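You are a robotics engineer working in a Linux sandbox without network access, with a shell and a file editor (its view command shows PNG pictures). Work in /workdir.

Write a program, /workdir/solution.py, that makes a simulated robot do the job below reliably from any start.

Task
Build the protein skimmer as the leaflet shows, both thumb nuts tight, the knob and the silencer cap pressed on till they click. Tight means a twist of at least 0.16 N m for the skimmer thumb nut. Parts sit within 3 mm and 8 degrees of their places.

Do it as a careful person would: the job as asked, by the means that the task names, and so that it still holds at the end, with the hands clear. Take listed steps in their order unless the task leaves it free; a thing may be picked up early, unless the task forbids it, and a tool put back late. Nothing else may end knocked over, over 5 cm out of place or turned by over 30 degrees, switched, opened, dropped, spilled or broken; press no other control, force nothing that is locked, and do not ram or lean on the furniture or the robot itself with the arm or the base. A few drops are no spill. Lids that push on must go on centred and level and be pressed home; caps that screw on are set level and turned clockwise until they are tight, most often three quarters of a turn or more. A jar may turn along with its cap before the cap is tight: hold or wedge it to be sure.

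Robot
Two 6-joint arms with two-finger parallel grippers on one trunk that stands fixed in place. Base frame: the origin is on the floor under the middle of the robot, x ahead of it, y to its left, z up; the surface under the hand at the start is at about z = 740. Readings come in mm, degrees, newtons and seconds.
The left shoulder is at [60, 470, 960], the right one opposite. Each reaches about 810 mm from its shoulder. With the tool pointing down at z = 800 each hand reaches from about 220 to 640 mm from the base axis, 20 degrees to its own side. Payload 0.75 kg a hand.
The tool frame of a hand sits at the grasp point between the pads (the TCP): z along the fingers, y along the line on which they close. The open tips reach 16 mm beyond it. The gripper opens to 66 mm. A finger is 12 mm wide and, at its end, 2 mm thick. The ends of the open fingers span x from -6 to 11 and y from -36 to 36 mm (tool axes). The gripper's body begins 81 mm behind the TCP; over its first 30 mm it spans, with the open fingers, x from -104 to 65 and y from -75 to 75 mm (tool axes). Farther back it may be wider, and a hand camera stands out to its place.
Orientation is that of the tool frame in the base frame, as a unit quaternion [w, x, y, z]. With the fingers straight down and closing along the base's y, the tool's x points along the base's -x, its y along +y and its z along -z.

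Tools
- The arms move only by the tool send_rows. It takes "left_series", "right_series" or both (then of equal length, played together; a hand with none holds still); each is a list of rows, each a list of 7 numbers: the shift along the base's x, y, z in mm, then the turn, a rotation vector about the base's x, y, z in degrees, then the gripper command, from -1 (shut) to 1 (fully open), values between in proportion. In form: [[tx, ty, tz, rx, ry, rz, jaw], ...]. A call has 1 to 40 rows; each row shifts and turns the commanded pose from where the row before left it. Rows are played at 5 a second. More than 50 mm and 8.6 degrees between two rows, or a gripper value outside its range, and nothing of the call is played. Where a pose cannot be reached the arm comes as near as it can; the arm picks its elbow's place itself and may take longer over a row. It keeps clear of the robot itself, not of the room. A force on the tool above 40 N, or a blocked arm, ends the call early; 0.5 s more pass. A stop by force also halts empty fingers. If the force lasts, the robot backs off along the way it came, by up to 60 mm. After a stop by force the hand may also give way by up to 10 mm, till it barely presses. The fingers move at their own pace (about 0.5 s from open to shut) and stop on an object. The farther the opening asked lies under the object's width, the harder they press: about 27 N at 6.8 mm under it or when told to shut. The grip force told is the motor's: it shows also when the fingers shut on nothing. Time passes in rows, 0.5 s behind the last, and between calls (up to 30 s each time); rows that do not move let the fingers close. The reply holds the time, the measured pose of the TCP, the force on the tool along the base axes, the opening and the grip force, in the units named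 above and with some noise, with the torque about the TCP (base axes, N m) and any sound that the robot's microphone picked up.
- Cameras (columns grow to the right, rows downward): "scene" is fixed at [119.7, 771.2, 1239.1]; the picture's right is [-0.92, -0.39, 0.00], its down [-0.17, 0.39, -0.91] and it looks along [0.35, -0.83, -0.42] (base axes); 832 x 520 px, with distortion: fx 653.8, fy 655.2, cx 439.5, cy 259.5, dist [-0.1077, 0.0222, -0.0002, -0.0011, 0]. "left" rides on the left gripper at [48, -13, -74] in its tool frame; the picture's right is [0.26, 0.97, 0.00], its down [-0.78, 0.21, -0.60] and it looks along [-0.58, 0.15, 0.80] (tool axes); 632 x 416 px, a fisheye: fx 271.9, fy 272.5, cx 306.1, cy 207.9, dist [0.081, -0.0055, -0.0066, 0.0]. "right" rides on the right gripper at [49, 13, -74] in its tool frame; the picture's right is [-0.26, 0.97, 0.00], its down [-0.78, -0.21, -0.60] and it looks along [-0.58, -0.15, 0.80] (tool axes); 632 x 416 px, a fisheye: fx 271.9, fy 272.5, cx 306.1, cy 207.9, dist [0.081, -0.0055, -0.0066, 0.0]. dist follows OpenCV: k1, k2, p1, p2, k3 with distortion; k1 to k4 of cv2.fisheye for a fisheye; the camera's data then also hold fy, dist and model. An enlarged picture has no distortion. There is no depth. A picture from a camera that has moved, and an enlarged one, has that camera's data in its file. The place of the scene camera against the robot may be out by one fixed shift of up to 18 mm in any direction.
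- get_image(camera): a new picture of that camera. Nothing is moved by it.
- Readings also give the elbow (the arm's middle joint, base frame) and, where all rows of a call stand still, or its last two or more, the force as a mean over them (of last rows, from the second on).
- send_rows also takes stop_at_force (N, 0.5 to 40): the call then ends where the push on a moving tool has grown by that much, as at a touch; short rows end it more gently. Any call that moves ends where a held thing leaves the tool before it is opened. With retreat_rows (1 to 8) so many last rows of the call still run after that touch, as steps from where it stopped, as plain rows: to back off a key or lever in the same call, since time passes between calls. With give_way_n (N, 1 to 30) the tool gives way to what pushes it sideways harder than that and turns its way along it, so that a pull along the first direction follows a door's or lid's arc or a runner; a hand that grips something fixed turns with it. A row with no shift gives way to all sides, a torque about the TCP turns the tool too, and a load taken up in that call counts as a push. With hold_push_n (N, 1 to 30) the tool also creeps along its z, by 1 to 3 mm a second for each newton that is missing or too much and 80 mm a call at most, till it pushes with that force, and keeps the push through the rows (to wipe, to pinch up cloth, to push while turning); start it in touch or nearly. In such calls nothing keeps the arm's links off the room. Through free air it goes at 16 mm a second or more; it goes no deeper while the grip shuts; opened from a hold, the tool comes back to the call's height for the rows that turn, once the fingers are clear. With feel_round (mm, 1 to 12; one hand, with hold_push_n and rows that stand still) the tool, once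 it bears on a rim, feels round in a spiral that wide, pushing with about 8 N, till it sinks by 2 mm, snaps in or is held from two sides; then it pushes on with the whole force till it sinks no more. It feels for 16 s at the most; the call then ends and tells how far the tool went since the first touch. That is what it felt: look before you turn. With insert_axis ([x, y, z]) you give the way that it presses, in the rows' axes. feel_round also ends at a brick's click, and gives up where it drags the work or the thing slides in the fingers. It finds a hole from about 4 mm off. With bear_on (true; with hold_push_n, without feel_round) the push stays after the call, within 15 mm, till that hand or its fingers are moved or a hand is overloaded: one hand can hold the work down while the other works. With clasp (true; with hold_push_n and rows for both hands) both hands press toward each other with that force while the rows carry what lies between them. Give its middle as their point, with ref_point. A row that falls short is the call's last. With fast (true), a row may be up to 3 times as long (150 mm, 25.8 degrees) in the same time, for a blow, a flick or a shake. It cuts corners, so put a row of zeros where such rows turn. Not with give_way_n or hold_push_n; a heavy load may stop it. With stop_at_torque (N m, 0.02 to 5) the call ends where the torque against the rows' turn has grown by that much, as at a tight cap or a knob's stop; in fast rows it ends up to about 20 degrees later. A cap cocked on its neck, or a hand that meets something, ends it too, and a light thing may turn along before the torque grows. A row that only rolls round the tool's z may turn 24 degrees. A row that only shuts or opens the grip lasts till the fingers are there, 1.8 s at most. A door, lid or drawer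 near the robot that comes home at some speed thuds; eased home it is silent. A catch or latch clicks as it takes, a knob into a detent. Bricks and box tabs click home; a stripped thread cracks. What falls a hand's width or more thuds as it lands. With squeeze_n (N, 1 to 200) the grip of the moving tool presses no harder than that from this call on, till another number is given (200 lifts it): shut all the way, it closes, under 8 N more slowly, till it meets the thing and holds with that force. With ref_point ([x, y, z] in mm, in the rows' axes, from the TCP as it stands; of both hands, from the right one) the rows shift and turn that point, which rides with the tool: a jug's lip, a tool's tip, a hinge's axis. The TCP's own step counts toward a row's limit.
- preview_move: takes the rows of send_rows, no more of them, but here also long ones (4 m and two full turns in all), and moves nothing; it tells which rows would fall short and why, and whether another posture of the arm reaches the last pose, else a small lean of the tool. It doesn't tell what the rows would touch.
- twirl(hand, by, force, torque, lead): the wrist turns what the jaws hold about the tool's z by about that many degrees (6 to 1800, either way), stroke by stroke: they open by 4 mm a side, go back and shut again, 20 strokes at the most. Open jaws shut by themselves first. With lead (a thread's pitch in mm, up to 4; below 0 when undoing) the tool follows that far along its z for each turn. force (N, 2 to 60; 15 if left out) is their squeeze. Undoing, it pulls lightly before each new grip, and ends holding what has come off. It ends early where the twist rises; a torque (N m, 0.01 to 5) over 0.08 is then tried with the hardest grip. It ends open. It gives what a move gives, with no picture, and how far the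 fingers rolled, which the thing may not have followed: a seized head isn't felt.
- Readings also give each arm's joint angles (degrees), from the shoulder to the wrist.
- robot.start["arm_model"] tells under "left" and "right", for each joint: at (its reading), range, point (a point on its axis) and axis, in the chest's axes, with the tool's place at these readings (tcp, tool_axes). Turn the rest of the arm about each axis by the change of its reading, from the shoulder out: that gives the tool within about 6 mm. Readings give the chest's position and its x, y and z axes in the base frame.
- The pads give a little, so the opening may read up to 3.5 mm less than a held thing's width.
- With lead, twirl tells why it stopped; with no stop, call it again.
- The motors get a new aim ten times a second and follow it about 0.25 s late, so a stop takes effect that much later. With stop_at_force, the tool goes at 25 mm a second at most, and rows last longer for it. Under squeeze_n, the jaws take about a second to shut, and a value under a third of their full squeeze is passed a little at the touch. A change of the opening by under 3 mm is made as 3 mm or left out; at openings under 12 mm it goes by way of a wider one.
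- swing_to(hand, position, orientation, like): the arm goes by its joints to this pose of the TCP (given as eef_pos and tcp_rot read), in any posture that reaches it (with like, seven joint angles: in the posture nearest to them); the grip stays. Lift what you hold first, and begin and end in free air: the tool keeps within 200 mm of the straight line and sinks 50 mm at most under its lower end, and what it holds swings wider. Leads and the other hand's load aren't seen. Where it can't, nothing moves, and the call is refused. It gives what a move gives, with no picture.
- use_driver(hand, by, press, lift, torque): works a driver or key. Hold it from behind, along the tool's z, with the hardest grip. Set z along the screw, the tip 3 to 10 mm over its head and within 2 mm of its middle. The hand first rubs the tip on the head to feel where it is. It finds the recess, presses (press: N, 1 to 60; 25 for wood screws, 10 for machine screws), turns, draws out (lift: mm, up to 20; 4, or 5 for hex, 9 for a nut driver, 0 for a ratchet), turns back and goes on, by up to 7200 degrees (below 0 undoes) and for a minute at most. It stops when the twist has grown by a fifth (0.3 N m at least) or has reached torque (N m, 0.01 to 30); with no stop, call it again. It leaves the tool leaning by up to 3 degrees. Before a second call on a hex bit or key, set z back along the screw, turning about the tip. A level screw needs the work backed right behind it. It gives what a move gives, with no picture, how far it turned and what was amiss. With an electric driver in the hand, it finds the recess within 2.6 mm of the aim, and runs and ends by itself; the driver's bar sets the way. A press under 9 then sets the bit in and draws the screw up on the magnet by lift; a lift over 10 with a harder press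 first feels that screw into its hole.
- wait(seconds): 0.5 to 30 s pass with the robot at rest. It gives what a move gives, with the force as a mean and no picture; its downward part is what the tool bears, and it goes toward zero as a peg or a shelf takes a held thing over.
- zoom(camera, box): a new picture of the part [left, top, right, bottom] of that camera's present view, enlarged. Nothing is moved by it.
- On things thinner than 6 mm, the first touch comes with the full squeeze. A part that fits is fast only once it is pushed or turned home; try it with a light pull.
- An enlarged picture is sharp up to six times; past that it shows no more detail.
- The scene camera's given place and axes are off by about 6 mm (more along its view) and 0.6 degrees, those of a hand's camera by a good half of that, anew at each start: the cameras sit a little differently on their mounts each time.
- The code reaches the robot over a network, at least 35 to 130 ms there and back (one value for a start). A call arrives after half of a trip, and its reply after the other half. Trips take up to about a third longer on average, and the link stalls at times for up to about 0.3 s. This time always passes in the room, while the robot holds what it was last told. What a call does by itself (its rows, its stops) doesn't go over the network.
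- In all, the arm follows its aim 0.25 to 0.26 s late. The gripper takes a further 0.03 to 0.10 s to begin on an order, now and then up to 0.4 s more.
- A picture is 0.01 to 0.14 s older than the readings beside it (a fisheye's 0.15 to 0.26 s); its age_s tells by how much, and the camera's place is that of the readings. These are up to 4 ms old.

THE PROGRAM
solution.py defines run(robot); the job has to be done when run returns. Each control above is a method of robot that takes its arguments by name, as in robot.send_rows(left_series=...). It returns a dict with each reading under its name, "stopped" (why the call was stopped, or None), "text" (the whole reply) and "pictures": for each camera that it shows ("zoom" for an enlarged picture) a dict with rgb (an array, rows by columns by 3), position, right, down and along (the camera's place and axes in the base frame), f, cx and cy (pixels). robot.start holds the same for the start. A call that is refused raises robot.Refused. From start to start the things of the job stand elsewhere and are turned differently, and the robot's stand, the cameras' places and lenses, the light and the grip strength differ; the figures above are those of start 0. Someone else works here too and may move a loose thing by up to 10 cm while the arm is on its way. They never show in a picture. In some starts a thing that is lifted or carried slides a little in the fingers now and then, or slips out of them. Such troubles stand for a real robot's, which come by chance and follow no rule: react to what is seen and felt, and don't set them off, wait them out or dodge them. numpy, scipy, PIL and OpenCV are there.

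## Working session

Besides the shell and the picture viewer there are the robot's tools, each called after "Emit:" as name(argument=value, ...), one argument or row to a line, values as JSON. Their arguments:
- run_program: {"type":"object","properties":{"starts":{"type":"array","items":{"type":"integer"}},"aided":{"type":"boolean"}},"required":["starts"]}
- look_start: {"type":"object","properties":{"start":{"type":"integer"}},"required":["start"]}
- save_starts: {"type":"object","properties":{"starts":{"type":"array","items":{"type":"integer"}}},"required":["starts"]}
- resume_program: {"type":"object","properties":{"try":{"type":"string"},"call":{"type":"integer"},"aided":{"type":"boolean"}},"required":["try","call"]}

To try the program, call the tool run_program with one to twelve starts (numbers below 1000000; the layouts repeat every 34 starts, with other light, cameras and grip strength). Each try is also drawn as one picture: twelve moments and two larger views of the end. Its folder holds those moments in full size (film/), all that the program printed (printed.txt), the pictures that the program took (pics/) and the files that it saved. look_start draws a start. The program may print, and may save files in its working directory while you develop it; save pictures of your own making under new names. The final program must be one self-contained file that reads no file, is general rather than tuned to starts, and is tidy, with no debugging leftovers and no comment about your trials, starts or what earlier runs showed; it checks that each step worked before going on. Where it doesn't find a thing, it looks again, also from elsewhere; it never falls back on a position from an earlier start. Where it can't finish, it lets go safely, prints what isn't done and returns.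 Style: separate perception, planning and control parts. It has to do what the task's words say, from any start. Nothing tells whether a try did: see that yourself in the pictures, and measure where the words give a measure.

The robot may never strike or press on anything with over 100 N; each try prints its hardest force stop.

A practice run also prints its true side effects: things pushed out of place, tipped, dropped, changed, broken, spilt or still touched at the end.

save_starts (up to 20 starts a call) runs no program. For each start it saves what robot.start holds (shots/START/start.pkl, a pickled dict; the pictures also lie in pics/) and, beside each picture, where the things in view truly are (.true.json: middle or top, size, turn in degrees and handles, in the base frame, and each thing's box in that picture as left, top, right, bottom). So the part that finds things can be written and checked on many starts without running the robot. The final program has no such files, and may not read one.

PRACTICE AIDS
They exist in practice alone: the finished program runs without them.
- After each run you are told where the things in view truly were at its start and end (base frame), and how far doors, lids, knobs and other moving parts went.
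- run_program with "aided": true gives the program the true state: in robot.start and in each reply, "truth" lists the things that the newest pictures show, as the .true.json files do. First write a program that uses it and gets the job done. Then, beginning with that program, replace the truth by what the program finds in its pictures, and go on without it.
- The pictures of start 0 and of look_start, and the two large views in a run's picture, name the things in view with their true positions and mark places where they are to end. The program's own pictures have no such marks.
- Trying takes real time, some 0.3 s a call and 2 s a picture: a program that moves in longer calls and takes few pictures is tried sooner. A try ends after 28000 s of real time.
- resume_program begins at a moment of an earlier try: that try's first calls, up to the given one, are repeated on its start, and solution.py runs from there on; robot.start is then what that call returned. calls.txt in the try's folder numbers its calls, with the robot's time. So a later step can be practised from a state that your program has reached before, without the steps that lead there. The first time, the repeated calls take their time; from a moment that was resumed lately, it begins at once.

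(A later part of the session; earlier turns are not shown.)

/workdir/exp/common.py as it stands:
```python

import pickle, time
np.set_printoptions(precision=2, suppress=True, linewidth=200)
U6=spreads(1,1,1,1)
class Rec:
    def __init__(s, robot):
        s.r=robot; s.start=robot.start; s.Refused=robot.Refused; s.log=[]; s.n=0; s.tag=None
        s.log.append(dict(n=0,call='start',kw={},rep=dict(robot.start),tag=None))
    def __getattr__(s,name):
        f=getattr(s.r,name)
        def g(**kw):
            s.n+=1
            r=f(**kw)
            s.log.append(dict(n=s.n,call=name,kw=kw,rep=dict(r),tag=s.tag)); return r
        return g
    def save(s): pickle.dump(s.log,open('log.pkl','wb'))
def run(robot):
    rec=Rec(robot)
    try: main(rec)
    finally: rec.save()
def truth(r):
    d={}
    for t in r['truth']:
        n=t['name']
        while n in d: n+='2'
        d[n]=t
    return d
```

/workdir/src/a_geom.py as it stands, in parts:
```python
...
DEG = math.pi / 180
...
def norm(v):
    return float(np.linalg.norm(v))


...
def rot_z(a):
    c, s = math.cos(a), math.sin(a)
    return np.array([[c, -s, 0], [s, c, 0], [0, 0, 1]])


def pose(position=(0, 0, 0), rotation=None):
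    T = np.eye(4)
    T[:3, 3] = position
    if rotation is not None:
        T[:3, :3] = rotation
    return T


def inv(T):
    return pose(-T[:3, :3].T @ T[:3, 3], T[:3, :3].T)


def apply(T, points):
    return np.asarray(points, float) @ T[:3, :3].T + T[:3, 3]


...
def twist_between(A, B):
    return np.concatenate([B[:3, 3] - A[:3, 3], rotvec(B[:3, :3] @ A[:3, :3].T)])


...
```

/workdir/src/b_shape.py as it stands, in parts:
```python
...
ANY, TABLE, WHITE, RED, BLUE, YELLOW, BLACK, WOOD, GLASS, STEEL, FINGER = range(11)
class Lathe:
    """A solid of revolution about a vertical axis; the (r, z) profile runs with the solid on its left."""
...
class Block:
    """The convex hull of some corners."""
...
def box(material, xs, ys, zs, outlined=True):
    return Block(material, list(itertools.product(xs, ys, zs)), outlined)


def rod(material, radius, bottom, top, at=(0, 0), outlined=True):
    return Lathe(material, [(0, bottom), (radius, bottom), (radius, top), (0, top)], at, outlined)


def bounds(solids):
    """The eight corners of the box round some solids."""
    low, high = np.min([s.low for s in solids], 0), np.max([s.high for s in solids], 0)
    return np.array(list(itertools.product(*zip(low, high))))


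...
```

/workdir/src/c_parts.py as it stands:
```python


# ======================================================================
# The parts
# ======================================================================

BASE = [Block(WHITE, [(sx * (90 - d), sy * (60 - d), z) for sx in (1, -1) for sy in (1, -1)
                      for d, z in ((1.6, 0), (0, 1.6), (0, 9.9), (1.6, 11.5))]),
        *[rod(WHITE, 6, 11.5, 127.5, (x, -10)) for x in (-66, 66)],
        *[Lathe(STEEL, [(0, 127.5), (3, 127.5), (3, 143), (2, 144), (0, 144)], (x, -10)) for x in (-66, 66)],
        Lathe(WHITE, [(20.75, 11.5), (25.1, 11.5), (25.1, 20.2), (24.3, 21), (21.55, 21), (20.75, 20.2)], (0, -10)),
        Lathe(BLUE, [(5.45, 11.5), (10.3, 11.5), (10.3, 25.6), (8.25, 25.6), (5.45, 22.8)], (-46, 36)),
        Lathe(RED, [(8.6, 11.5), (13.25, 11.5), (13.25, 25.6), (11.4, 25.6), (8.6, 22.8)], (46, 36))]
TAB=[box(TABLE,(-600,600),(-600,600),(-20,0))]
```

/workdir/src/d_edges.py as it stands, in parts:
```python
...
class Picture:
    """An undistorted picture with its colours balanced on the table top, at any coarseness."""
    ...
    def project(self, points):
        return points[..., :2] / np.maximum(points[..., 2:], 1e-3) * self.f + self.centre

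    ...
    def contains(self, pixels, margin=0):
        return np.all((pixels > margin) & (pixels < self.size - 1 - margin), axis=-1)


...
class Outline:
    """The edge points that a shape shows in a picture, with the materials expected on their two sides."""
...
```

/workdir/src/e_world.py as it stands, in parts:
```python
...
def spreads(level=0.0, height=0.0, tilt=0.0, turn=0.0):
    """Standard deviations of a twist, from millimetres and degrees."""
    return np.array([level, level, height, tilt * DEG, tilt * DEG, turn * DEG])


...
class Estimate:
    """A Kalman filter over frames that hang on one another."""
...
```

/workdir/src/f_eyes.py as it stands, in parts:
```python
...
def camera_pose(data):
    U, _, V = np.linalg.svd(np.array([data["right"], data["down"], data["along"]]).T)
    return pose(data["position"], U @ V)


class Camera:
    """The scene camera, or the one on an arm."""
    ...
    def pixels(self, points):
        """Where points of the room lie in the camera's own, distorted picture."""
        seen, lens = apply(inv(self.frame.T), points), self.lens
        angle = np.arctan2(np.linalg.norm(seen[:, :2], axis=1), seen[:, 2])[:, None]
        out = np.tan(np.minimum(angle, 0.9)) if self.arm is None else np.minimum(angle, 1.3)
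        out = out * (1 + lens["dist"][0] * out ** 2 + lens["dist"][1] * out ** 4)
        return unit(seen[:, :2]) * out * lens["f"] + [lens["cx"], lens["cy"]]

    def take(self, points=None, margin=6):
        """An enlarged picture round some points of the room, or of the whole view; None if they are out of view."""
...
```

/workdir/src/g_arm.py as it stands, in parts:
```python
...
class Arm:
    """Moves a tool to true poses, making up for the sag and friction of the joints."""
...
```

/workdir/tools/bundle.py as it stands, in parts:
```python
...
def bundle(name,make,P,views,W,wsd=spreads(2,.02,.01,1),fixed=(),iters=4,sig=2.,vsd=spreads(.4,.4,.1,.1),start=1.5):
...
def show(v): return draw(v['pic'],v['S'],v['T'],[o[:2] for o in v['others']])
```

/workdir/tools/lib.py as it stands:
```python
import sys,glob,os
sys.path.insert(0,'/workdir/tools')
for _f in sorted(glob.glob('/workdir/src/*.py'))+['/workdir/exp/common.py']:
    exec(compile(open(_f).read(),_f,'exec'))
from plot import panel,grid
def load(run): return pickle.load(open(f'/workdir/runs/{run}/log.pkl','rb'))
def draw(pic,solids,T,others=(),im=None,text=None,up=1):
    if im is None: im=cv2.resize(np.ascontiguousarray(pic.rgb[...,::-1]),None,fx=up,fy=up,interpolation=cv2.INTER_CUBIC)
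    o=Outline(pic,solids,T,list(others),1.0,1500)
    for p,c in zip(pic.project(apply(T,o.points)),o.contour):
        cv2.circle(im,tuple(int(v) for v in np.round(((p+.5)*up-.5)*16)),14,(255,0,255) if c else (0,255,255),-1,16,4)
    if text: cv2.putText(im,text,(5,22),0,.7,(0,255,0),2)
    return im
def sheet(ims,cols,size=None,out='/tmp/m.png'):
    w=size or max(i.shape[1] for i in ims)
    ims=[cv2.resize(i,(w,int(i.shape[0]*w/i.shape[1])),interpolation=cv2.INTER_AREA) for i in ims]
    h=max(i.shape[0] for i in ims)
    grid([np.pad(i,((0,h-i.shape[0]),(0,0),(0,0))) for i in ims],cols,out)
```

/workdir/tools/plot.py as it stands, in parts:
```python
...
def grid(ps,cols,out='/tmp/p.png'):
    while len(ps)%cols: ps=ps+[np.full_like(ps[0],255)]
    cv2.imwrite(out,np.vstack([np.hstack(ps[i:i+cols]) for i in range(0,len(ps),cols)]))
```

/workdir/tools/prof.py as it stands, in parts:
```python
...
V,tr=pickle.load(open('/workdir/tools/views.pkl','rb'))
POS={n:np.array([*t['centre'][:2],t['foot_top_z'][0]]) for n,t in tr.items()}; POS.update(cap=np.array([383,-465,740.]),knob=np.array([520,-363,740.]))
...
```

View /tmp/p.png

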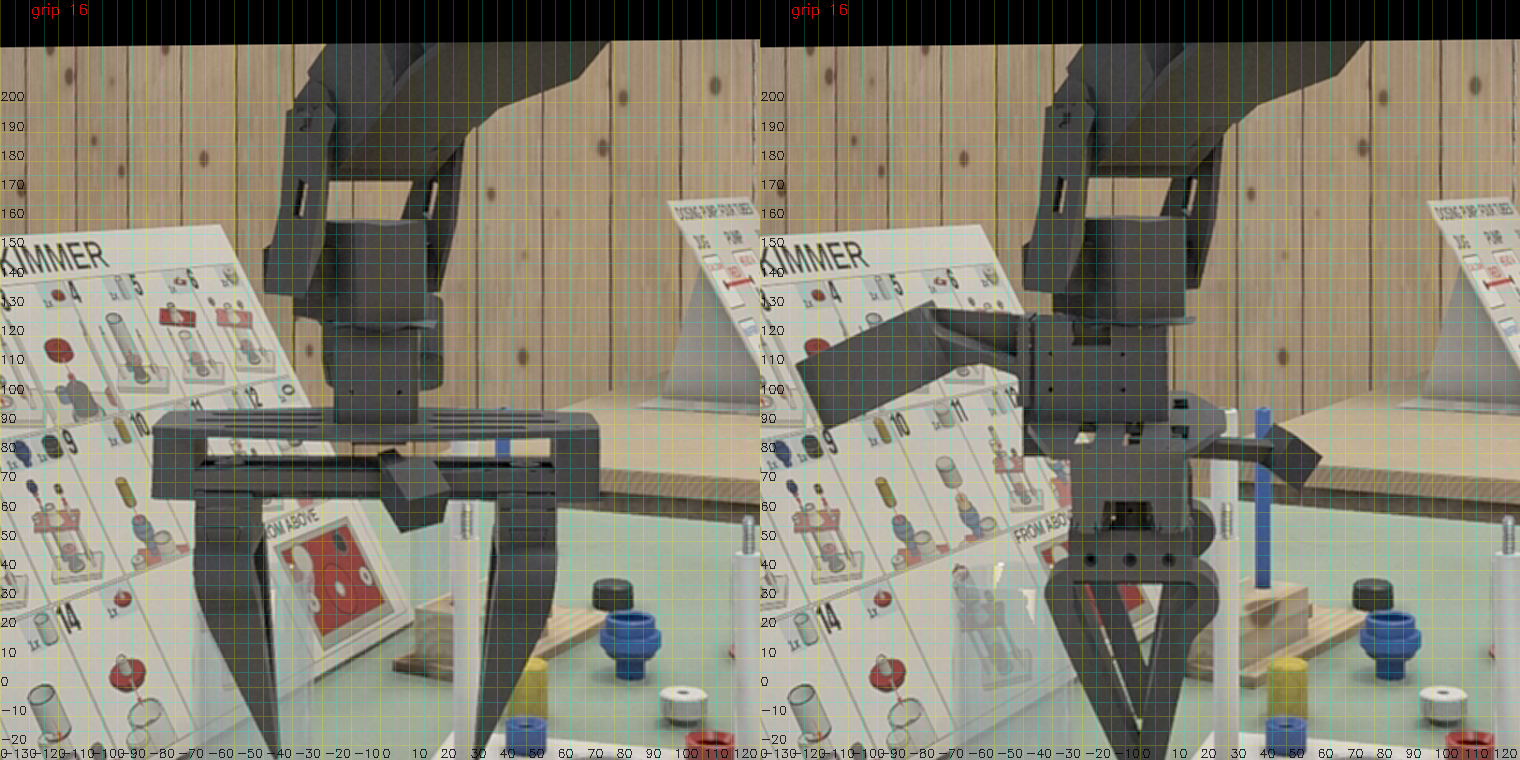

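```bash
cd /workdir/tools; cat >> ../src/c_parts.py <<'E'


def fingers(width):
    """The two fingers at an opening, in the tool's axes."""
    blade = (((-1.45, 8.55), (0.05, 1.7), 15.6), ((-19.3, 18.15), (4.95, 24.1), -34))
    bulge = (((-19, 18), (5, 24), -33), ((-23, 28), (5.5, 28), -43), ((-27, 31), (5.5, 29), -52), ((-27, 28), (5.5, 29), -60))
    root = (((-20, 22), (4, 29), -60), ((-20, 22), (4, 29), -76))
    return [Block(FINGER, [(x, side * (width / 2 + y), z) for xs, ys, z in piece for x in xs for y in ys], piece is blade)
            for side in (1, -1) for piece in (blade, bulge, root)]
E
cat > fitparts.py <<'E'
from bundle import *
V+=[dict(v,tag=t) for v,t in zip([v for v in pickle.load(open('/tmp/g.pkl','rb')) if v['tag']=='view'],['large seal','bubble plate','body tube','cone plate','small seal'])] if 0 else []
def M(src):
    return lambda p: eval(src,globals(),p) if 0 else eval(src,{**globals(),**p})
ring="[Lathe(BLACK,[(ri,0),(ro,0),(ro,H),(ri,H)])]"
D={
'skimmer pump':("[Lathe(BLACK,[(0,0),(R-c0,0),(R,c0),(R,h1),(r2,h2),(s,h2),(s,H-c),(s-c,H),(0,H)])]",dict(R=20,c0=1.5,h1=37,r2=16,h2=40,s=6,c=1.2,H=56)),
'air silencer':("[Lathe(BLUE,[(0,0),(r0,0),(r0,h0),(r1,h1),(r1,h2),(R,h3),(R,h4),(r2,h4),(r2,H),(ri,H),(ri,18),(0,18)])]",dict(r0=8.8,h0=10,r1=15,h1=14,h2=16,R=18.5,h3=19,h4=26,r2=15,H=36,ri=12)),
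'cup lid':("[Lathe(RED,[(0,0),(r0-2,0),(r0,2),(r0,h0),(R,h0),(R,h1-c),(R-c,h1),(0,h1)]),Lathe(WHITE,[(0,h1),(k,h1),(k,H-kc),(k-kc,H),(0,H)])]",dict(r0=25.5,h0=6,R=30,h1=10,c=1,k=9,kc=2,H=26)),
'skimmer thumb nut':("[Lathe(WHITE,[(ri,0),(r0,0),(r0,h0),(R,h0),(R,h1),(r1,H),(ri,H)])]",dict(ri=3.2,r0=8,h0=6,R=12.3,h1=15.5,r1=11,H=17)),
'cap':("[Lathe(WHITE,[(0,0),(R,0),(R,h1),(r1,H),(0,H)])]",dict(R=18.3,h1=26,r1=16.3,H=28)),
'knob':("[Lathe(BLACK,[(0,0),(R,0),(R,h0),(r0,h0+.5),(r0,h1),(r1,H),(0,H)])]",dict(R=14.3,h0=12,r0=14,h1=17,r1=12,H=19)),
'silencer foam':("[Lathe(YELLOW,[(0,0),(R-c0,0),(R,c0),(R,H-c),(R-c,H),(0,H)])]",dict(R=11,c0=1.5,c=1.5,H=32)),
'collection cup':("[Lathe(RED,[(ri,0),(R,0),(R,h0),(ri,h0)]),Lathe(GLASS,[(Ri,h0),(R,h0),(R,H),(Ri,H)]),Lathe(GLASS,[(ri,h0),(ro,h0),(ro,h1),(ri,h1)])]",dict(ri=14.6,R=29,h0=3,Ri=26,H=60,ro=17,h1=22)),
'neck tube':("[Lathe(GLASS,[(ri,0),(R,0),(R,H),(ri,H)])]",dict(ri=11.5,R=14,H=64)),
'body tube':("[Lathe(GLASS,[(ri,0),(R,0),(R,H),(ri,H)])]",dict(ri=26,R=29,H=110)),
'bubble plate':("[Lathe(RED,[(ri,0),(R,0),(R,H-c),(R-c,H),(ri,H)])]",dict(ri=6.5,R=23.5,H=12,c=1)),
'large seal':(ring,dict(ri=26,ro=29,H=5)),
'small seal':(ring,dict(ri=15,ro=19,H=5)),
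'outlet pipe':("[Lathe(WHITE,[(ri,0),(R,0),(R,H-c),(R-c,H),(ri,H)]),box(WOOD,(-20,20),(-20,20),(0,36),False)]",dict(ri=5.5,R=8,H=150,c=.8)),
'air pipe':("[Lathe(BLUE,[(ri,0),(R,0),(R,H-c),(R-c,H),(ri,H)]),box(WOOD,(-20,20),(-20,20),(0,36),False)]",dict(ri=3,R=5,H=145,c=.8)),
'cone plate':("[box(RED,(-X,X),(y0,y1),(0,h)),Lathe(WHITE,[(rj,h),(R,h),(r1,h1),(r1,H),(rc,H),(ri,hc),(ri,hj),(rj,hj)],(0,0))]+[rod(RED,r,h-1,h+.02,at) for r,at in ((a,(sx,0)),(a,(-sx,0)),(b,(-px,py)),(c,(px,py)))]",dict(X=80,y0=-36,y1=62,h=8,R=29,r1=18,h1=32,H=50,rc=16,ri=14.5,hc=48.5,hj=35,rj=11.5,a=3.7,b=5.8,c=8.8,sx=66,px=46,py=46)),
}
D['skimmer thumb nut2']=D['skimmer thumb nut']; POS['cap']=np.array([386,-470,740.])
if __name__=='__main__':
  ims=[]
  for n in (sys.argv[1:] or D):
    W=pose(POS[n]); 
    if n=='cone plate': W=pose(POS[n],rot_z(169*DEG))@pose([0,-13,0])
    vs=[]
    for v in V:
        if v['tag']==n:
            oth=[(TAB,inv(v['C'])@pose([*POS[n][:2],740]),False),(BASE,inv(v['C'])@pose(POS['skimmer base'],rot_z(-170*DEG)),True)]
            if 'seal' in n: oth.append(([box(WOOD,(-85,30),(-35,35),(-17,-9))],inv(v['C'])@pose(POS[n],rot_z(-80*DEG)),False))
            if v['width']: oth.append((fingers(v['width']),inv(v['mount']),True))
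            vs.append(dict(pic=Picture(v['data'],v['table']),C=v['C'],cam=v['cam'],others=oth))
    P,W=bundle(n,M(D[n][0]),D[n][1],vs,W,wsd=spreads(3,.5 if 'seal' in n else .05,.4 if 'pipe' in n else .01,1 if 'cone' in n else 0),iters=5,sig=1.,start=3 if n=='cap' else 1.2)
    ims.append(show(vs[1]))
  sheet(ims,6,320)
E
time python3 fitparts.py
```

```text
skimmer pump q [0.68 0.62 0.59 0.55 0.74] R=19.99 c0=0.30(0.3) h1=36.94(0.3) r2=16.39 h2=40.13(0.3) s=5.92 c=1.45 H=56.02(0.3) last 0.29 W [ 0.49  0.42 -0.    0.  ]
air silencer q [0.84 0.89 0.87 0.85 0.76] r0=8.90 h0=9.35 r1=14.91 h1=13.91 h2=15.93 R=18.53 h3=19.02 h4=26.80 r2=15.04 H=35.33 ri=11.93 last 0.04 W [ 1.07 -0.55  0.02 -0.  ]
cup lid q [0.6  0.81 0.77 0.83 0.78] r0=25.22 h0=6.32 R=30.00 h1=10.06 c=1.00 k=9.03 kc=2.01 H=26.27 last 0.02 W [ 0.76 -0.79  0.   -0.  ]
skimmer thumb nut q [0.77 0.76 0.71 0.65 0.71] ri=3.39 r0=8.03 h0=5.83 R=12.62 h1=15.93 r1=11.55 H=16.91 last 0.0 W [ 0.41 -0.34  0.   -0.  ]
cap q [0.53 0.63 0.63 0.63 0.42] R=18.37 h1=26.30(0.4) r1=16.37 H=28.38(0.4) last 0.02 W [1.56 0.51 0.   0.  ]
knob q [0.76 0.76 0.77 0.75 0.72] R=14.27 h0=10.90 r0=13.85 h1=15.17 r1=11.81 H=17.28 last 0.19 W [ 1.85 -0.76  0.01 -0.  ]
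silencer foam q [0.92 0.91 0.91 0.9  0.9 ] R=11.22 c0=1.24(0.3) c=1.51 H=31.86(0.3) last 0.0 W [ 0.58 -0.03  0.    0.  ]
collection cup q [0.56 0.58 0.58 0.66 0.41] ri=14.67 R=29.13 h0=3.04 Ri=25.99 H=59.42 ro=17.34 h1=21.40 last 0.1 W [ 1.42  0.09  0.01 -0.  ]
neck tube q [0.41 0.51 0.55 0.53 0.4 ] ri=11.19 R=14.07 H=63.23 last 0.1 W [ 1.87 -0.75  0.01  0.  ]
body tube q [0.4  0.44 0.5  0.07 0.4 ] ri=25.83 R=29.06 H=110.15 last 0.05 W [ 0.82 -0.4   0.01  0.  ]
bubble plate q [0.91 0.85 0.87 0.8  0.9 ] ri=6.53 R=23.64 H=11.18 c=0.99 last 0.0 W [ 2.1  -0.77  0.02 -0.  ]
large seal q [0.47 0.9  0.92 0.91 0.83] ri=26.00 ro=29.22 H=3.99 last 0.01 W [ 1.86 -0.31 -0.39  0.  ]
small seal q [0.87 0.89 0.91 0.9  0.76] ri=14.65 ro=19.07 H=3.67 last 0.03 W [ 1.74 -0.94  0.63  0.  ]
outlet pipe q [0.49 0.61 0.48 0.71 0.79] ri=5.45 R=8.07 H=150.57(0.3) c=0.99 last 0.0 W [ 0.02 -0.8   0.    0.  ]
air pipe q [0.9  0.92 0.84 0.59 0.95] ri=2.74 R=4.97 H=146.00(0.3) c=0.99 last 0.0 W [ 1.14 -0.38  0.    0.  ]
cone plate q [0.93 0.93 0.76 0.88 0.92] X=80.23 y0=-35.91 y1=62.15 h=7.67 R=29.08 r1=18.04 h1=30.44 H=49.98 rc=15.57 ri=14.44 hc=48.77 hj=35.96 rj=10.96 a=3.77 b=5.87 c=8.90 sx=66.27 px=46.19 py=46.20 last 0.04 W [ 0.87  0.79  0.01 -0.27]
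skimmer thumb nut2 q [0.57 0.63 0.55 0.65 0.58] ri=3.37 r0=7.75 h0=6.00 R=12.61 h1=16.14 r1=11.55 H=17.12 last 0.03 W [ 0.7  -0.02  0.01  0.  ]
real	0m35.071s
user	0m35.512s
sys	0m0.639s
```

View /tmp/m.png

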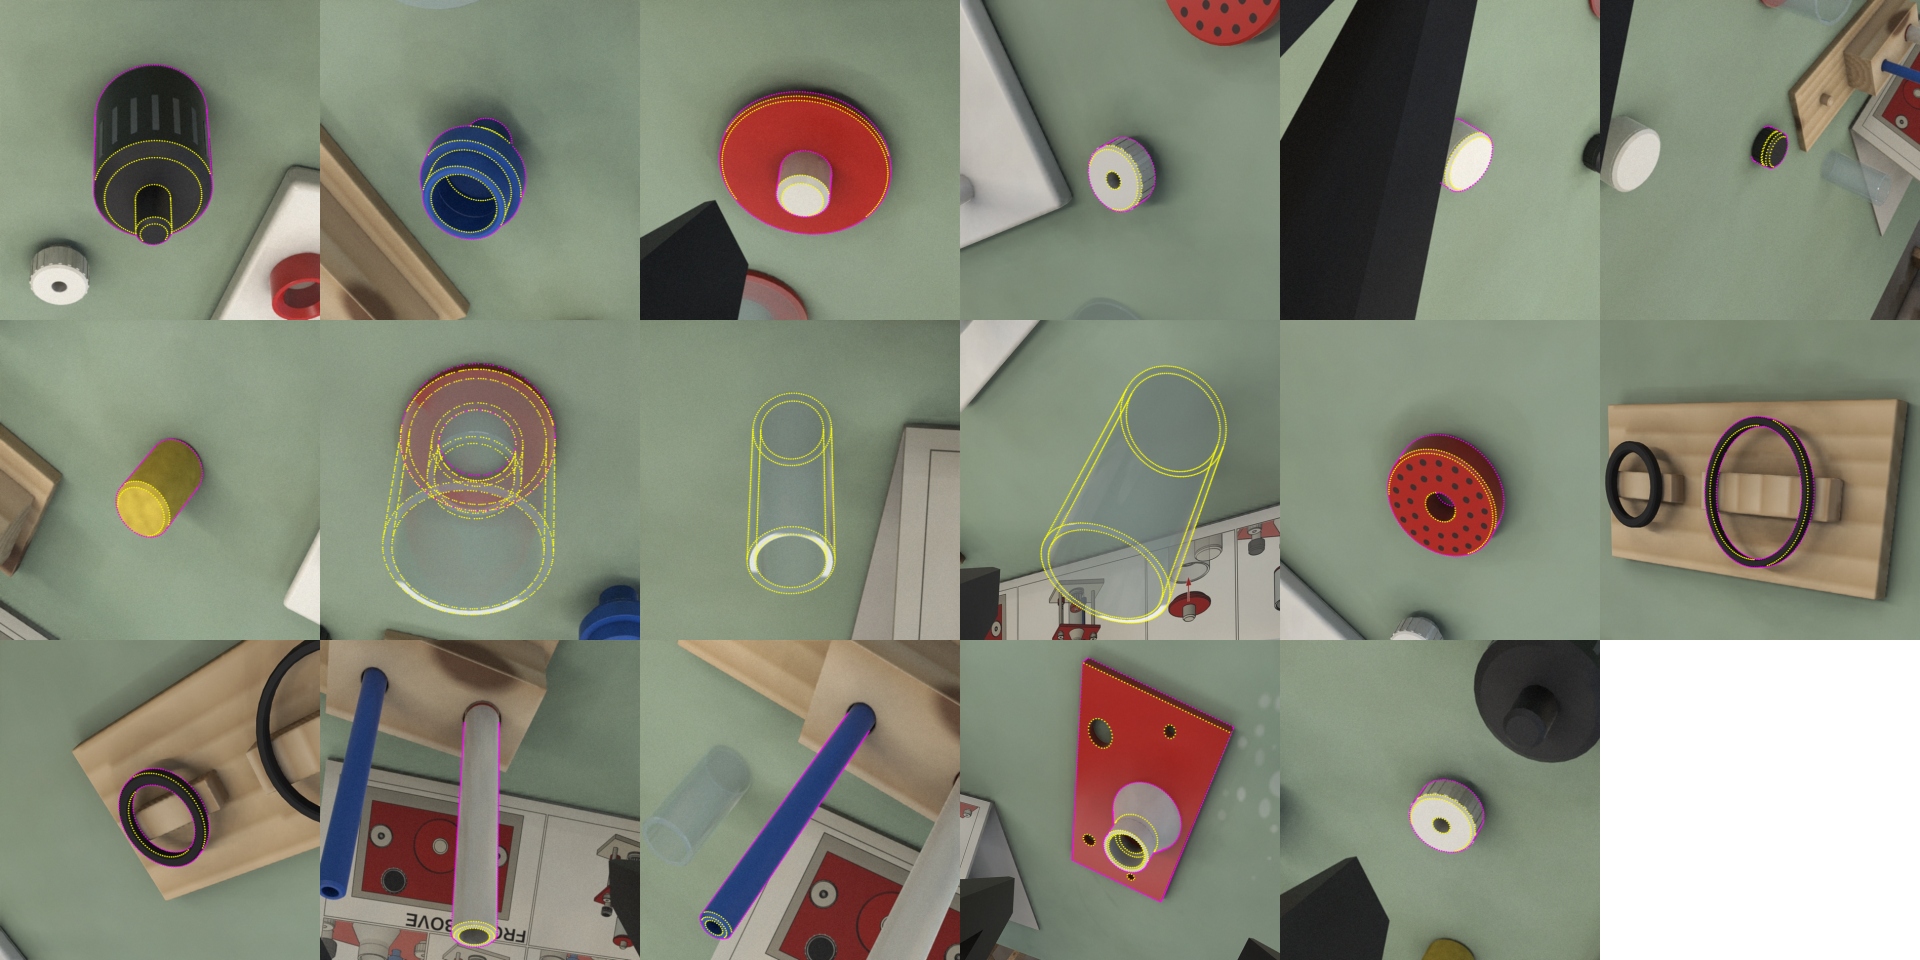

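```bash
cd /workdir/tools; cat > /tmp/a.py <<'E'
import sys; sys.path.insert(0,'/workdir/tools')
from fitparts import *
from replay import replay
src="""[Block(WHITE, [(sx * (X - d), sy * (Y - d), z) for sx in (1, -1) for sy in (1, -1) for d, z in ((e0, z0), (0, z0+e0), (0, H-e), (e, H))]),
        *[rod(WHITE, pr, H, ph, (x, py)) for x in (-px, px)],
        *[Lathe(STEEL, [(0, ph), (sr, ph), (sr, sh-sc), (sr-sc, sh), (0, sh)], (x, py)) for x in (-px, px)],
        Lathe(WHITE, [(ci, H), (co, H), (co, ch-cc), (co-cc, ch), (ci+cd, ch), (ci, ch-cd)], (0, py)),
        Lathe(BLUE, [(bi, H), (bo, H), (bo, bh), (bc, bh), (bi, bh-3)], (-46, by)),
        Lathe(RED, [(ri, H), (ro, H), (ro, bh), (rc, bh), (ri, bh-3)], (46, by))]"""
P=dict(X=90,Y=60,e0=1.2,z0=0,H=12,e=1.4,pr=6,ph=127,py=-10,px=66,sr=3,sh=144,sc=.8,ci=20.7,co=25.2,ch=21.5,cc=.8,cd=.8,bi=5.5,bo=10.3,bh=26,bc=8.3,ri=8.6,ro=13.3,rc=11.4,by=36)
W=pose(POS['skimmer base'],rot_z(-170*DEG))
vs=[dict(pic=Picture(v['data'],v['table']),C=v['C'],cam=v['cam'],others=[(TAB,inv(v['C'])@W,False)]+([(fingers(v['width']),inv(v['mount']),True)] if v['width'] else [])) for v in V if v['tag']=='base']
P,W=bundle('base',M(src),P,vs,W,wsd=spreads(2,1,.1,1),fixed=('px','H'),iters=8,sig=1,vsd=spreads(2,2,.3,.3))
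a=show(vs[-1]); vs.sort(key=lambda v:norm(v['T'][:3,3])/v['pic'].f)
v=vs[1]
sheet([a,draw(v['pic'],v['S'],v['T'],[o[:2] for o in v['others']],up=2)[200:1100,100:1200]],2,900)
E
time python3 /tmp/a.py
```

```text
base q [0.72 0.73 0.08 0.04 0.74 0.71] X=89.72 Y=59.74 e0=2.08(0.3) z0=-0.13(0.3) e=1.61 pr=6.01 ph=127.07 py=-9.96 sr=2.97 sh=144.13 sc=1.14 ci=20.68 co=25.14 ch=21.35 cc=0.07 cd=0.01 bi=5.45 bo=10.25 bh=25.98 bc=8.22 ri=8.59 ro=13.31 rc=11.39 by=36.07 last 0.01 W [-0.26 -0.03  0.33  0.04]
real	0m40.081s
user	0m39.814s
sys	0m0.522s
```

View /tmp/m.png

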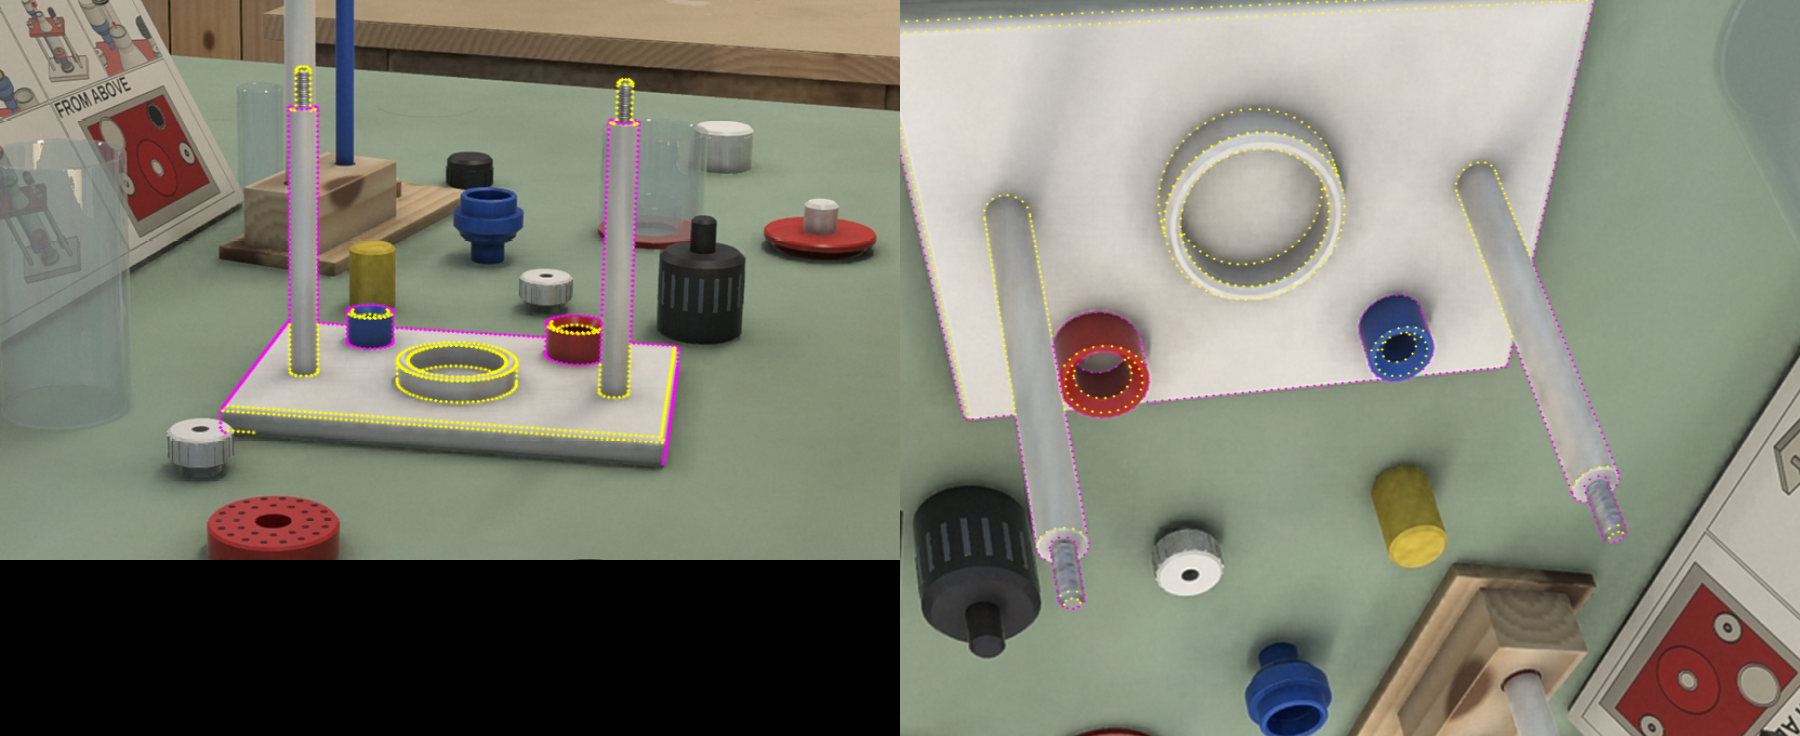

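```bash
cd /workdir/tools; cat > /tmp/a.py <<'E'
import sys; sys.path.insert(0,'/workdir/tools')
from fitparts import *
F=pickle.load(open('fingers.pkl','rb'))[6:12]
def go(name,src,P,W,tags,extra=[]):
    vs=[dict(pic=Picture(v['data'],v['table']),C=v['C'],cam=v['cam'],others=[(TAB,inv(v['C'])@W,False),(extra,inv(v['C'])@W,False)]+([(fingers(v['width']),inv(v['mount']),True)] if v['width'] is not None else [])) for v in V+F]
    S=M(src)(P)
    vs=[v for v in vs if v['pic'].contains(v['pic'].project(apply(inv(v['C'])@W,bounds(S)))).sum()>=2]
    vs=[v for v in vs if len(Outline(v['pic'],S,inv(v['C'])@W,[o[:2] for o in v['others']]))>120]
    P,W=bundle(name,M(src),P,vs,W,wsd=spreads(.3,.01,.01,1),iters=8,sig=4,vsd=spreads(1,1,.2,.2),start=3); return [show(v) for v in vs][:4]
a=go('pipes',"[box(WOOD,(x0,x1),(-Y,Y),(0,8)),box(WOOD,(b0,b1),(-y,y),(8,h)),rod(WOOD,r,8,ph,(px,0))]",dict(x0=-53,x1=108,Y=30,b0=-45,b1=45,y=20,h=44,r=4.5,ph=17,px=78),pose((POS['air pipe']+POS['outlet pipe'])/2+[.6,-.6,-8],rot_z(-96*DEG)),0,[rod(WHITE,8,8,158,(-25,0)),rod(BLUE,5,8,153,(25,0))])
a+=go('seals',"[box(WOOD,(x0,x1),(-Y,Y),(0,8)),box(WOOD,(a0,a1),(-ay,ay),(8,h)),box(WOOD,(b0,b1),(-by,by),(8,h))]",dict(x0=-95,x1=70,Y=35,a0=-75,a1=-5,ay=8,b0=15,b1=65,by=6,h=17),pose((POS['large seal']+POS['small seal'])/2+[1.8,-.6,-17],rot_z(-80*DEG)),0,[Lathe(BLACK,[(26,17),(29,17),(29,21),(26,21)],(-40,0)),Lathe(BLACK,[(14.6,17),(19,17),(19,21),(14.6,21)],(40,0))])
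sheet(a,4,400)
ims=[]
for k in range(20):
    st=pickle.load(open(f'/workdir/shots/{k}/start.pkl','rb')); c=Camera(type('R',(),dict(start=st)),'scene',Estimate())
    y,x=np.meshgrid(np.linspace(800,-800,320),np.linspace(1000,200,160)); px=c.pixels(np.c_[x.ravel(),y.ravel(),x.ravel()*0+740]).reshape(160,320,2).astype(np.float32)
    im=cv2.remap(np.ascontiguousarray(c.lens['rgb'][...,::-1]),px,None,1); im[60,::3]=(0,0,255); ims.append(im)
grid(ims,5); cv2.imwrite('/tmp/m.png',np.vstack([cv2.imread('/tmp/m.png'),cv2.imread('/tmp/p.png')]))
E
time python3 /tmp/a.py
```

```text
pipes q [0.68 0.74 0.06 0.09 0.7  0.72] x0=-50.48 x1=117.52 Y=34.36 b0=-45.37 b1=47.28 y=22.04 h=40.09 r=4.44 ph=16.45(0.3) px=85.35(0.3) last 1.28 W [ 0.05  0.43 -0.   -0.21]
seals q [0.29 0.77 0.78 0.82 0.82 0.83] x0=-97.55(0.4) x1=71.69(0.4) Y=35.80 a0=-77.46(0.4) a1=-5.29(0.4) ay=7.85 b0=14.93(0.4) b1=67.00(0.5) by=5.83 h=16.87 last 0.27 W [-0.69 -0.11  0.    0.23]
real	0m44.310s
user	0m45.621s
sys	0m0.678s
```

View /tmp/m.png

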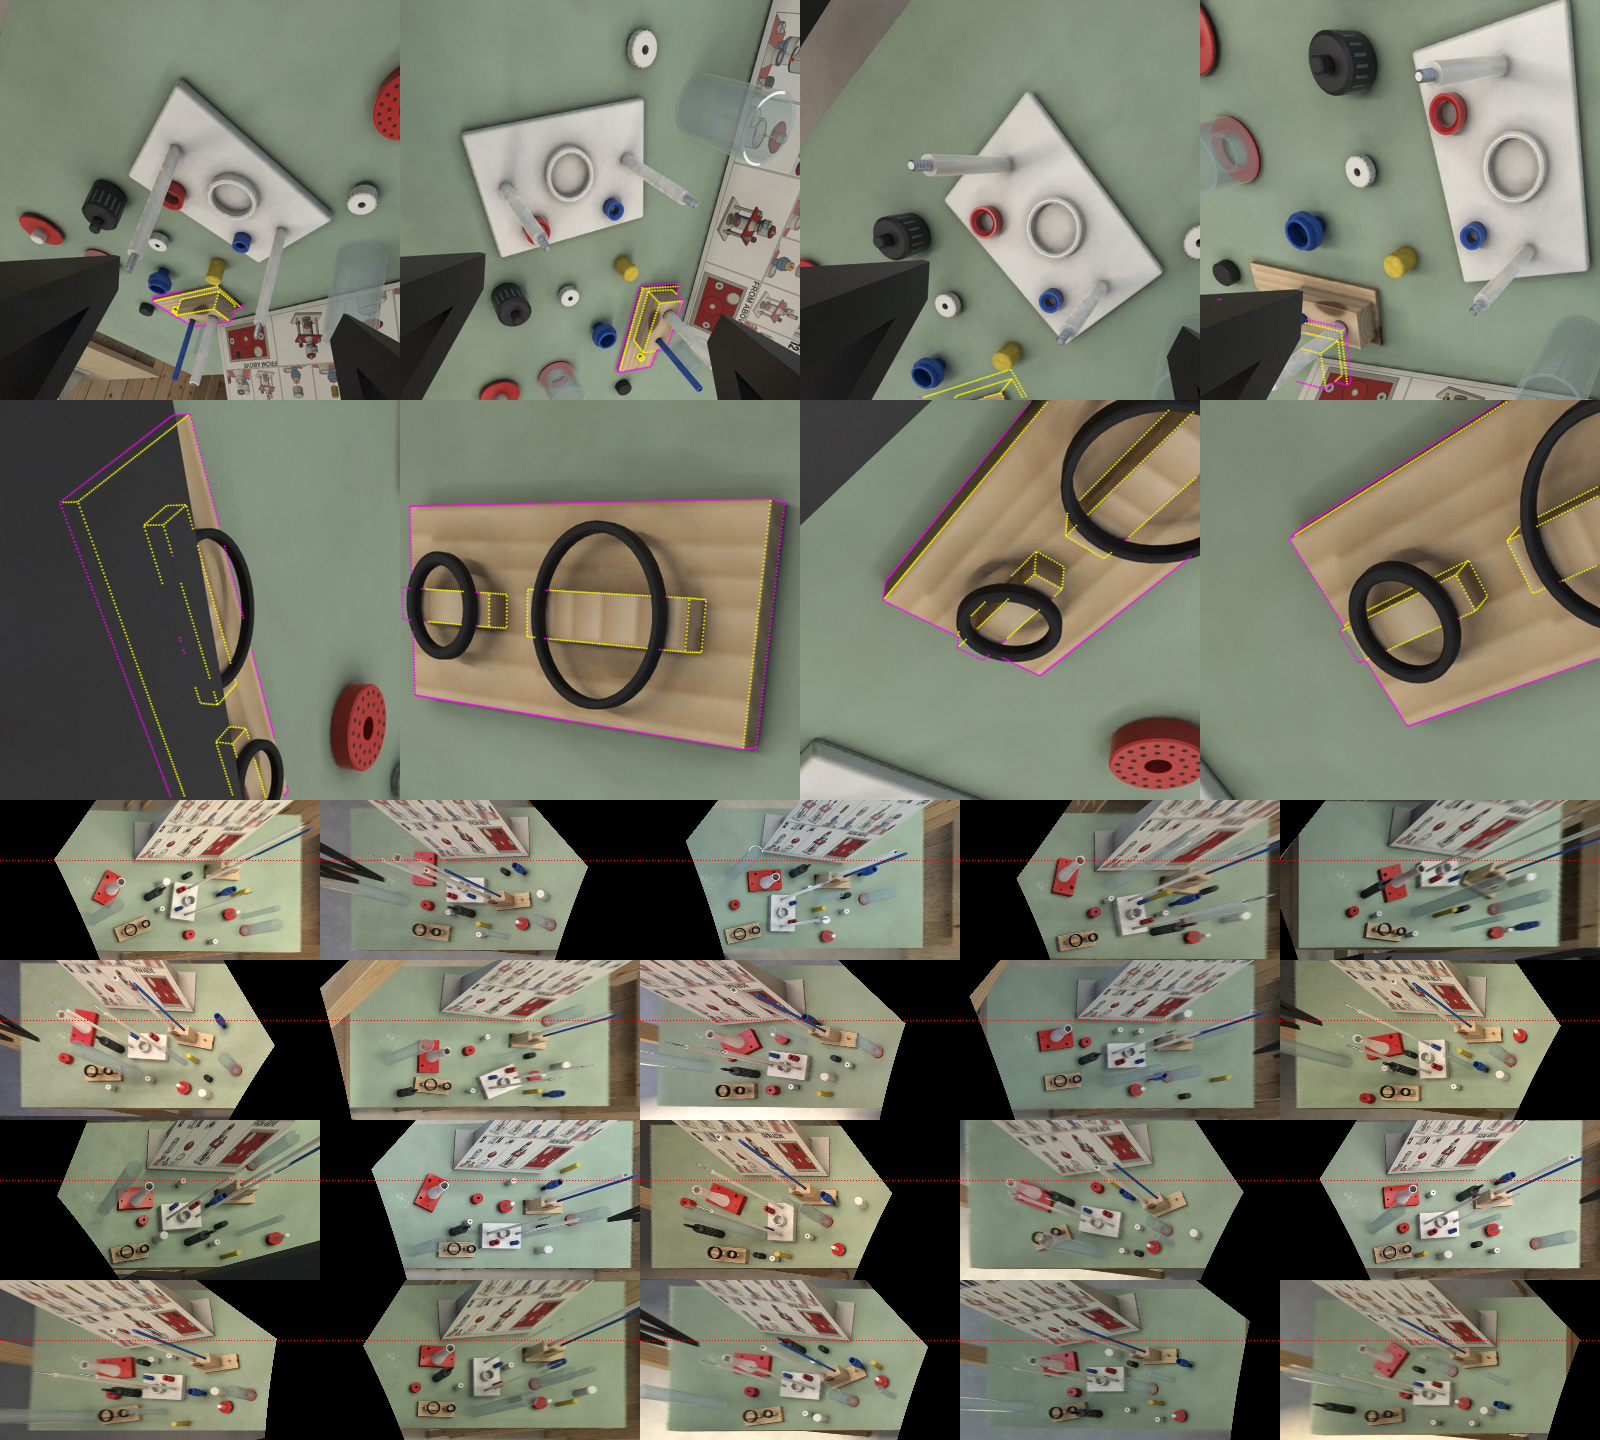

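```bash
cd /workdir/tools; cat > /tmp/a.py <<'E'
import sys; sys.path.insert(0,'/workdir/tools')
from lib import *
L=load('010_start3'); r=type('R',(),dict(start=L[0]['rep'])); E=Estimate(); A={s:Arm(r,s,E) for s in('left','right')}; C={s:Camera(r,s,E,A[s]) for s in A}
D=[]
for e in L[1:]:
    if e['call']=='zoom':
        s=e['kw']['camera']
        if s=='scene': continue
        T=camera_pose(e['rep']['pictures']['zoom'])@inv(C[s].mount); d=twist_between(last,T)/U6; last=T; D[-1].append((norm(d[:3]),norm(d[3:])))
        if e['n']<22: print('   zoom',d)
    else:
        s=list(e['kw'])[0][:-7]; A[s].take(e['rep']); last=A[s].read_pose; D.append([])
        if e['n']<22: print(e['n'],e['rep']['time'],len(e['kw'][s+'_series']),A[s].joints.read/DEG)
for k in range(4): print(k,len([d for d in D if len(d)>k]),np.percentile([d[k] for d in D if len(d)>k],[10,50,90,100],axis=0).T)
E
python3 /tmp/a.py
```

```text
1 3.4 14 [ -9.49 -26.99 115.81  -1.11  89.97  -9.55]
2 5.4 7 [ 10.73 -26.92 116.32   0.28  89.3   10.71]
3 8.6 13 [-43.48 -14.39 129.66 -24.22  28.15  29.8 ]
   zoom [ 0.56 -0.72  0.14 -0.05 -0.01  0.04]
   zoom [-0.05  0.13 -0.27 -0.02 -0.01  0.04]
6 11.9 12 [-69.39   7.4   83.19  20.51  71.69  31.01]
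   zoom [-0.13 -1.86  0.48 -0.06 -0.05 -0.08]
   zoom [ 0.11  0.   -0.    0.01 -0.01 -0.  ]
9 15.7 14 [-38.25  48.19  20.2  -21.62 110.79   5.57]
   zoom [ 0.84 -0.94 -1.1   0.03  0.07 -0.01]
   zoom [ 0.07 -0.07 -0.43  0.02  0.04  0.02]
12 18.0 7 [-41.63  10.44  75.65 -17.31  78.03 -20.72]
   zoom [ 0.52 -0.18 -0.4  -0.03 -0.08 -0.01]
14 21.7 14 [-48.16 -11.97 112.6   -5.22  45.48  49.16]
   zoom [ 0.25 -1.5   0.29  0.03  0.03 -0.1 ]
   zoom [-0.  0. -0.  0. -0. -0.]
17 24.4 9 [-70.58  41.42  44.6   23.98  92.56  10.38]
   zoom [ 0.26 -1.59  0.69 -0.02 -0.06 -0.05]
   zoom [ 0.   -0.    0.01 -0.   -0.01 -0.  ]
20 28.1 14 [-47.1   30.49  45.51 -12.05  96.   -37.02]
   zoom [ 0.3   0.04 -0.38 -0.01  0.15 -0.08]
0 88 [[0.68 1.08 1.78 2.03]
 [0.06 0.11 0.17 0.22]]
1 74 [[0.   0.1  0.25 4.35]
 [0.   0.01 0.06 0.65]]
2 1 [[0.8  0.8  0.8  0.8 ]
 [0.16 0.16 0.16 0.16]]
3 1 [[0.14 0.14 0.14 0.14]
 [0.04 0.04 0.04 0.04]]
```

```bash
cd /workdir/tools; cat > /tmp/a.py <<'E'
import sys; sys.path.insert(0,'/workdir/tools')
from prof import *
L=load('010_start3')
for e in L[1:22]:
    if e['call']=='zoom': d=e['rep']['pictures']['zoom']; print(e['n'],e['kw']['box'],d['f'],d['cx'],d['cy'],d['position'],truth(e['rep']).get('skimmer base',{}).get('centre'),e['rep']['text'][:100])
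W=pose(POS['skimmer base'],rot_z(-170*DEG))
sheet([draw(Picture(v['data']),BASE,inv(v['C'])@W) for v in V[1:5]],4,400)
for v in V[1:5]: print(twist_between(camera_pose(v['data']),v['C'])/U6)
E
python3 /tmp/a.py
```

```text
4 [160, 0, 412, 220] 533.6 373.9 568.6 [ 250.6  246.6 1010.3] [405.0, 3.0, 812.0] 1.96 times; it has an f, cx and cy of its own
5 [160, 0, 412, 220] 533.6 373.9 568.6 [ 250.5  246.7 1010. ] [405.0, 3.0, 812.0] 1.96 times; it has an f, cx and cy of its own
7 [180, 3, 423, 217] 563.3 329.5 573.2 [ 253.   125.2 1125.7] [405.0, 3.0, 812.0] 2.07 times; it has an f, cx and cy of its own
8 [180, 3, 423, 217] 563.3 329.5 573.2 [ 253.1  125.2 1125.7] [405.0, 3.0, 812.0] 2.07 times; it has an f, cx and cy of its own
10 [163, 0, 387, 222] 603.8 413.1 598.1 [ 417.6  130.5 1108.1] [405.0, 3.0, 812.0] 2.22 times; it has an f, cx and cy of its own
11 [163, 0, 387, 222] 603.8 413.1 598.1 [ 417.7  130.4 1107.7] [405.0, 3.0, 812.0] 2.22 times; it has an f, cx and cy of its own
13 [193, 5, 360, 187] 747.7 420.7 689.3 [ 318.6  149.3 1147. ] [405.0, 3.0, 812.0] 2.75 times; it has an f, cx and cy of its own
15 [211, 27, 396, 187] 793.8 325.4 655.3 [ 290.1  237.9 1080.6] [405.0, 3.0, 812.0] 2.92 times; it has an f, cx and cy of its own
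16 [211, 27, 396, 187] 793.8 325.4 655.3 [ 290.1  237.9 1080.6] [405.0, 3.0, 812.0] 2.92 times; it has an f, cx and cy of its own
18 [181, 0, 440, 200] 520.3 303.4 577.9 [ 267.7   18.  1048.8] [405.0, 3.0, 812.0] 1.91 times; it has an f, cx and cy of its own
19 [181, 0, 440, 200] 520.3 303.4 577.9 [ 267.7   18.  1048.8] [405.0, 3.0, 812.0] 1.91 times; it has an f, cx and cy of its own
21 [197, 0, 349, 198] 691.7 423.7 657.2 [ 338.4   75.1 1142.6] [405.0, 3.0, 812.0] 2.54 times; it has an f, cx and cy of its own
[ 7.86  0.56  2.64  1.88 -0.38  3.42]
[ 6.28 -0.29 -0.17  4.15  1.38  2.6 ]
[ 7.11  1.11 -1.9   3.31  1.77  1.98]
[6.69 0.64 0.61 2.57 1.85 1.67]
```

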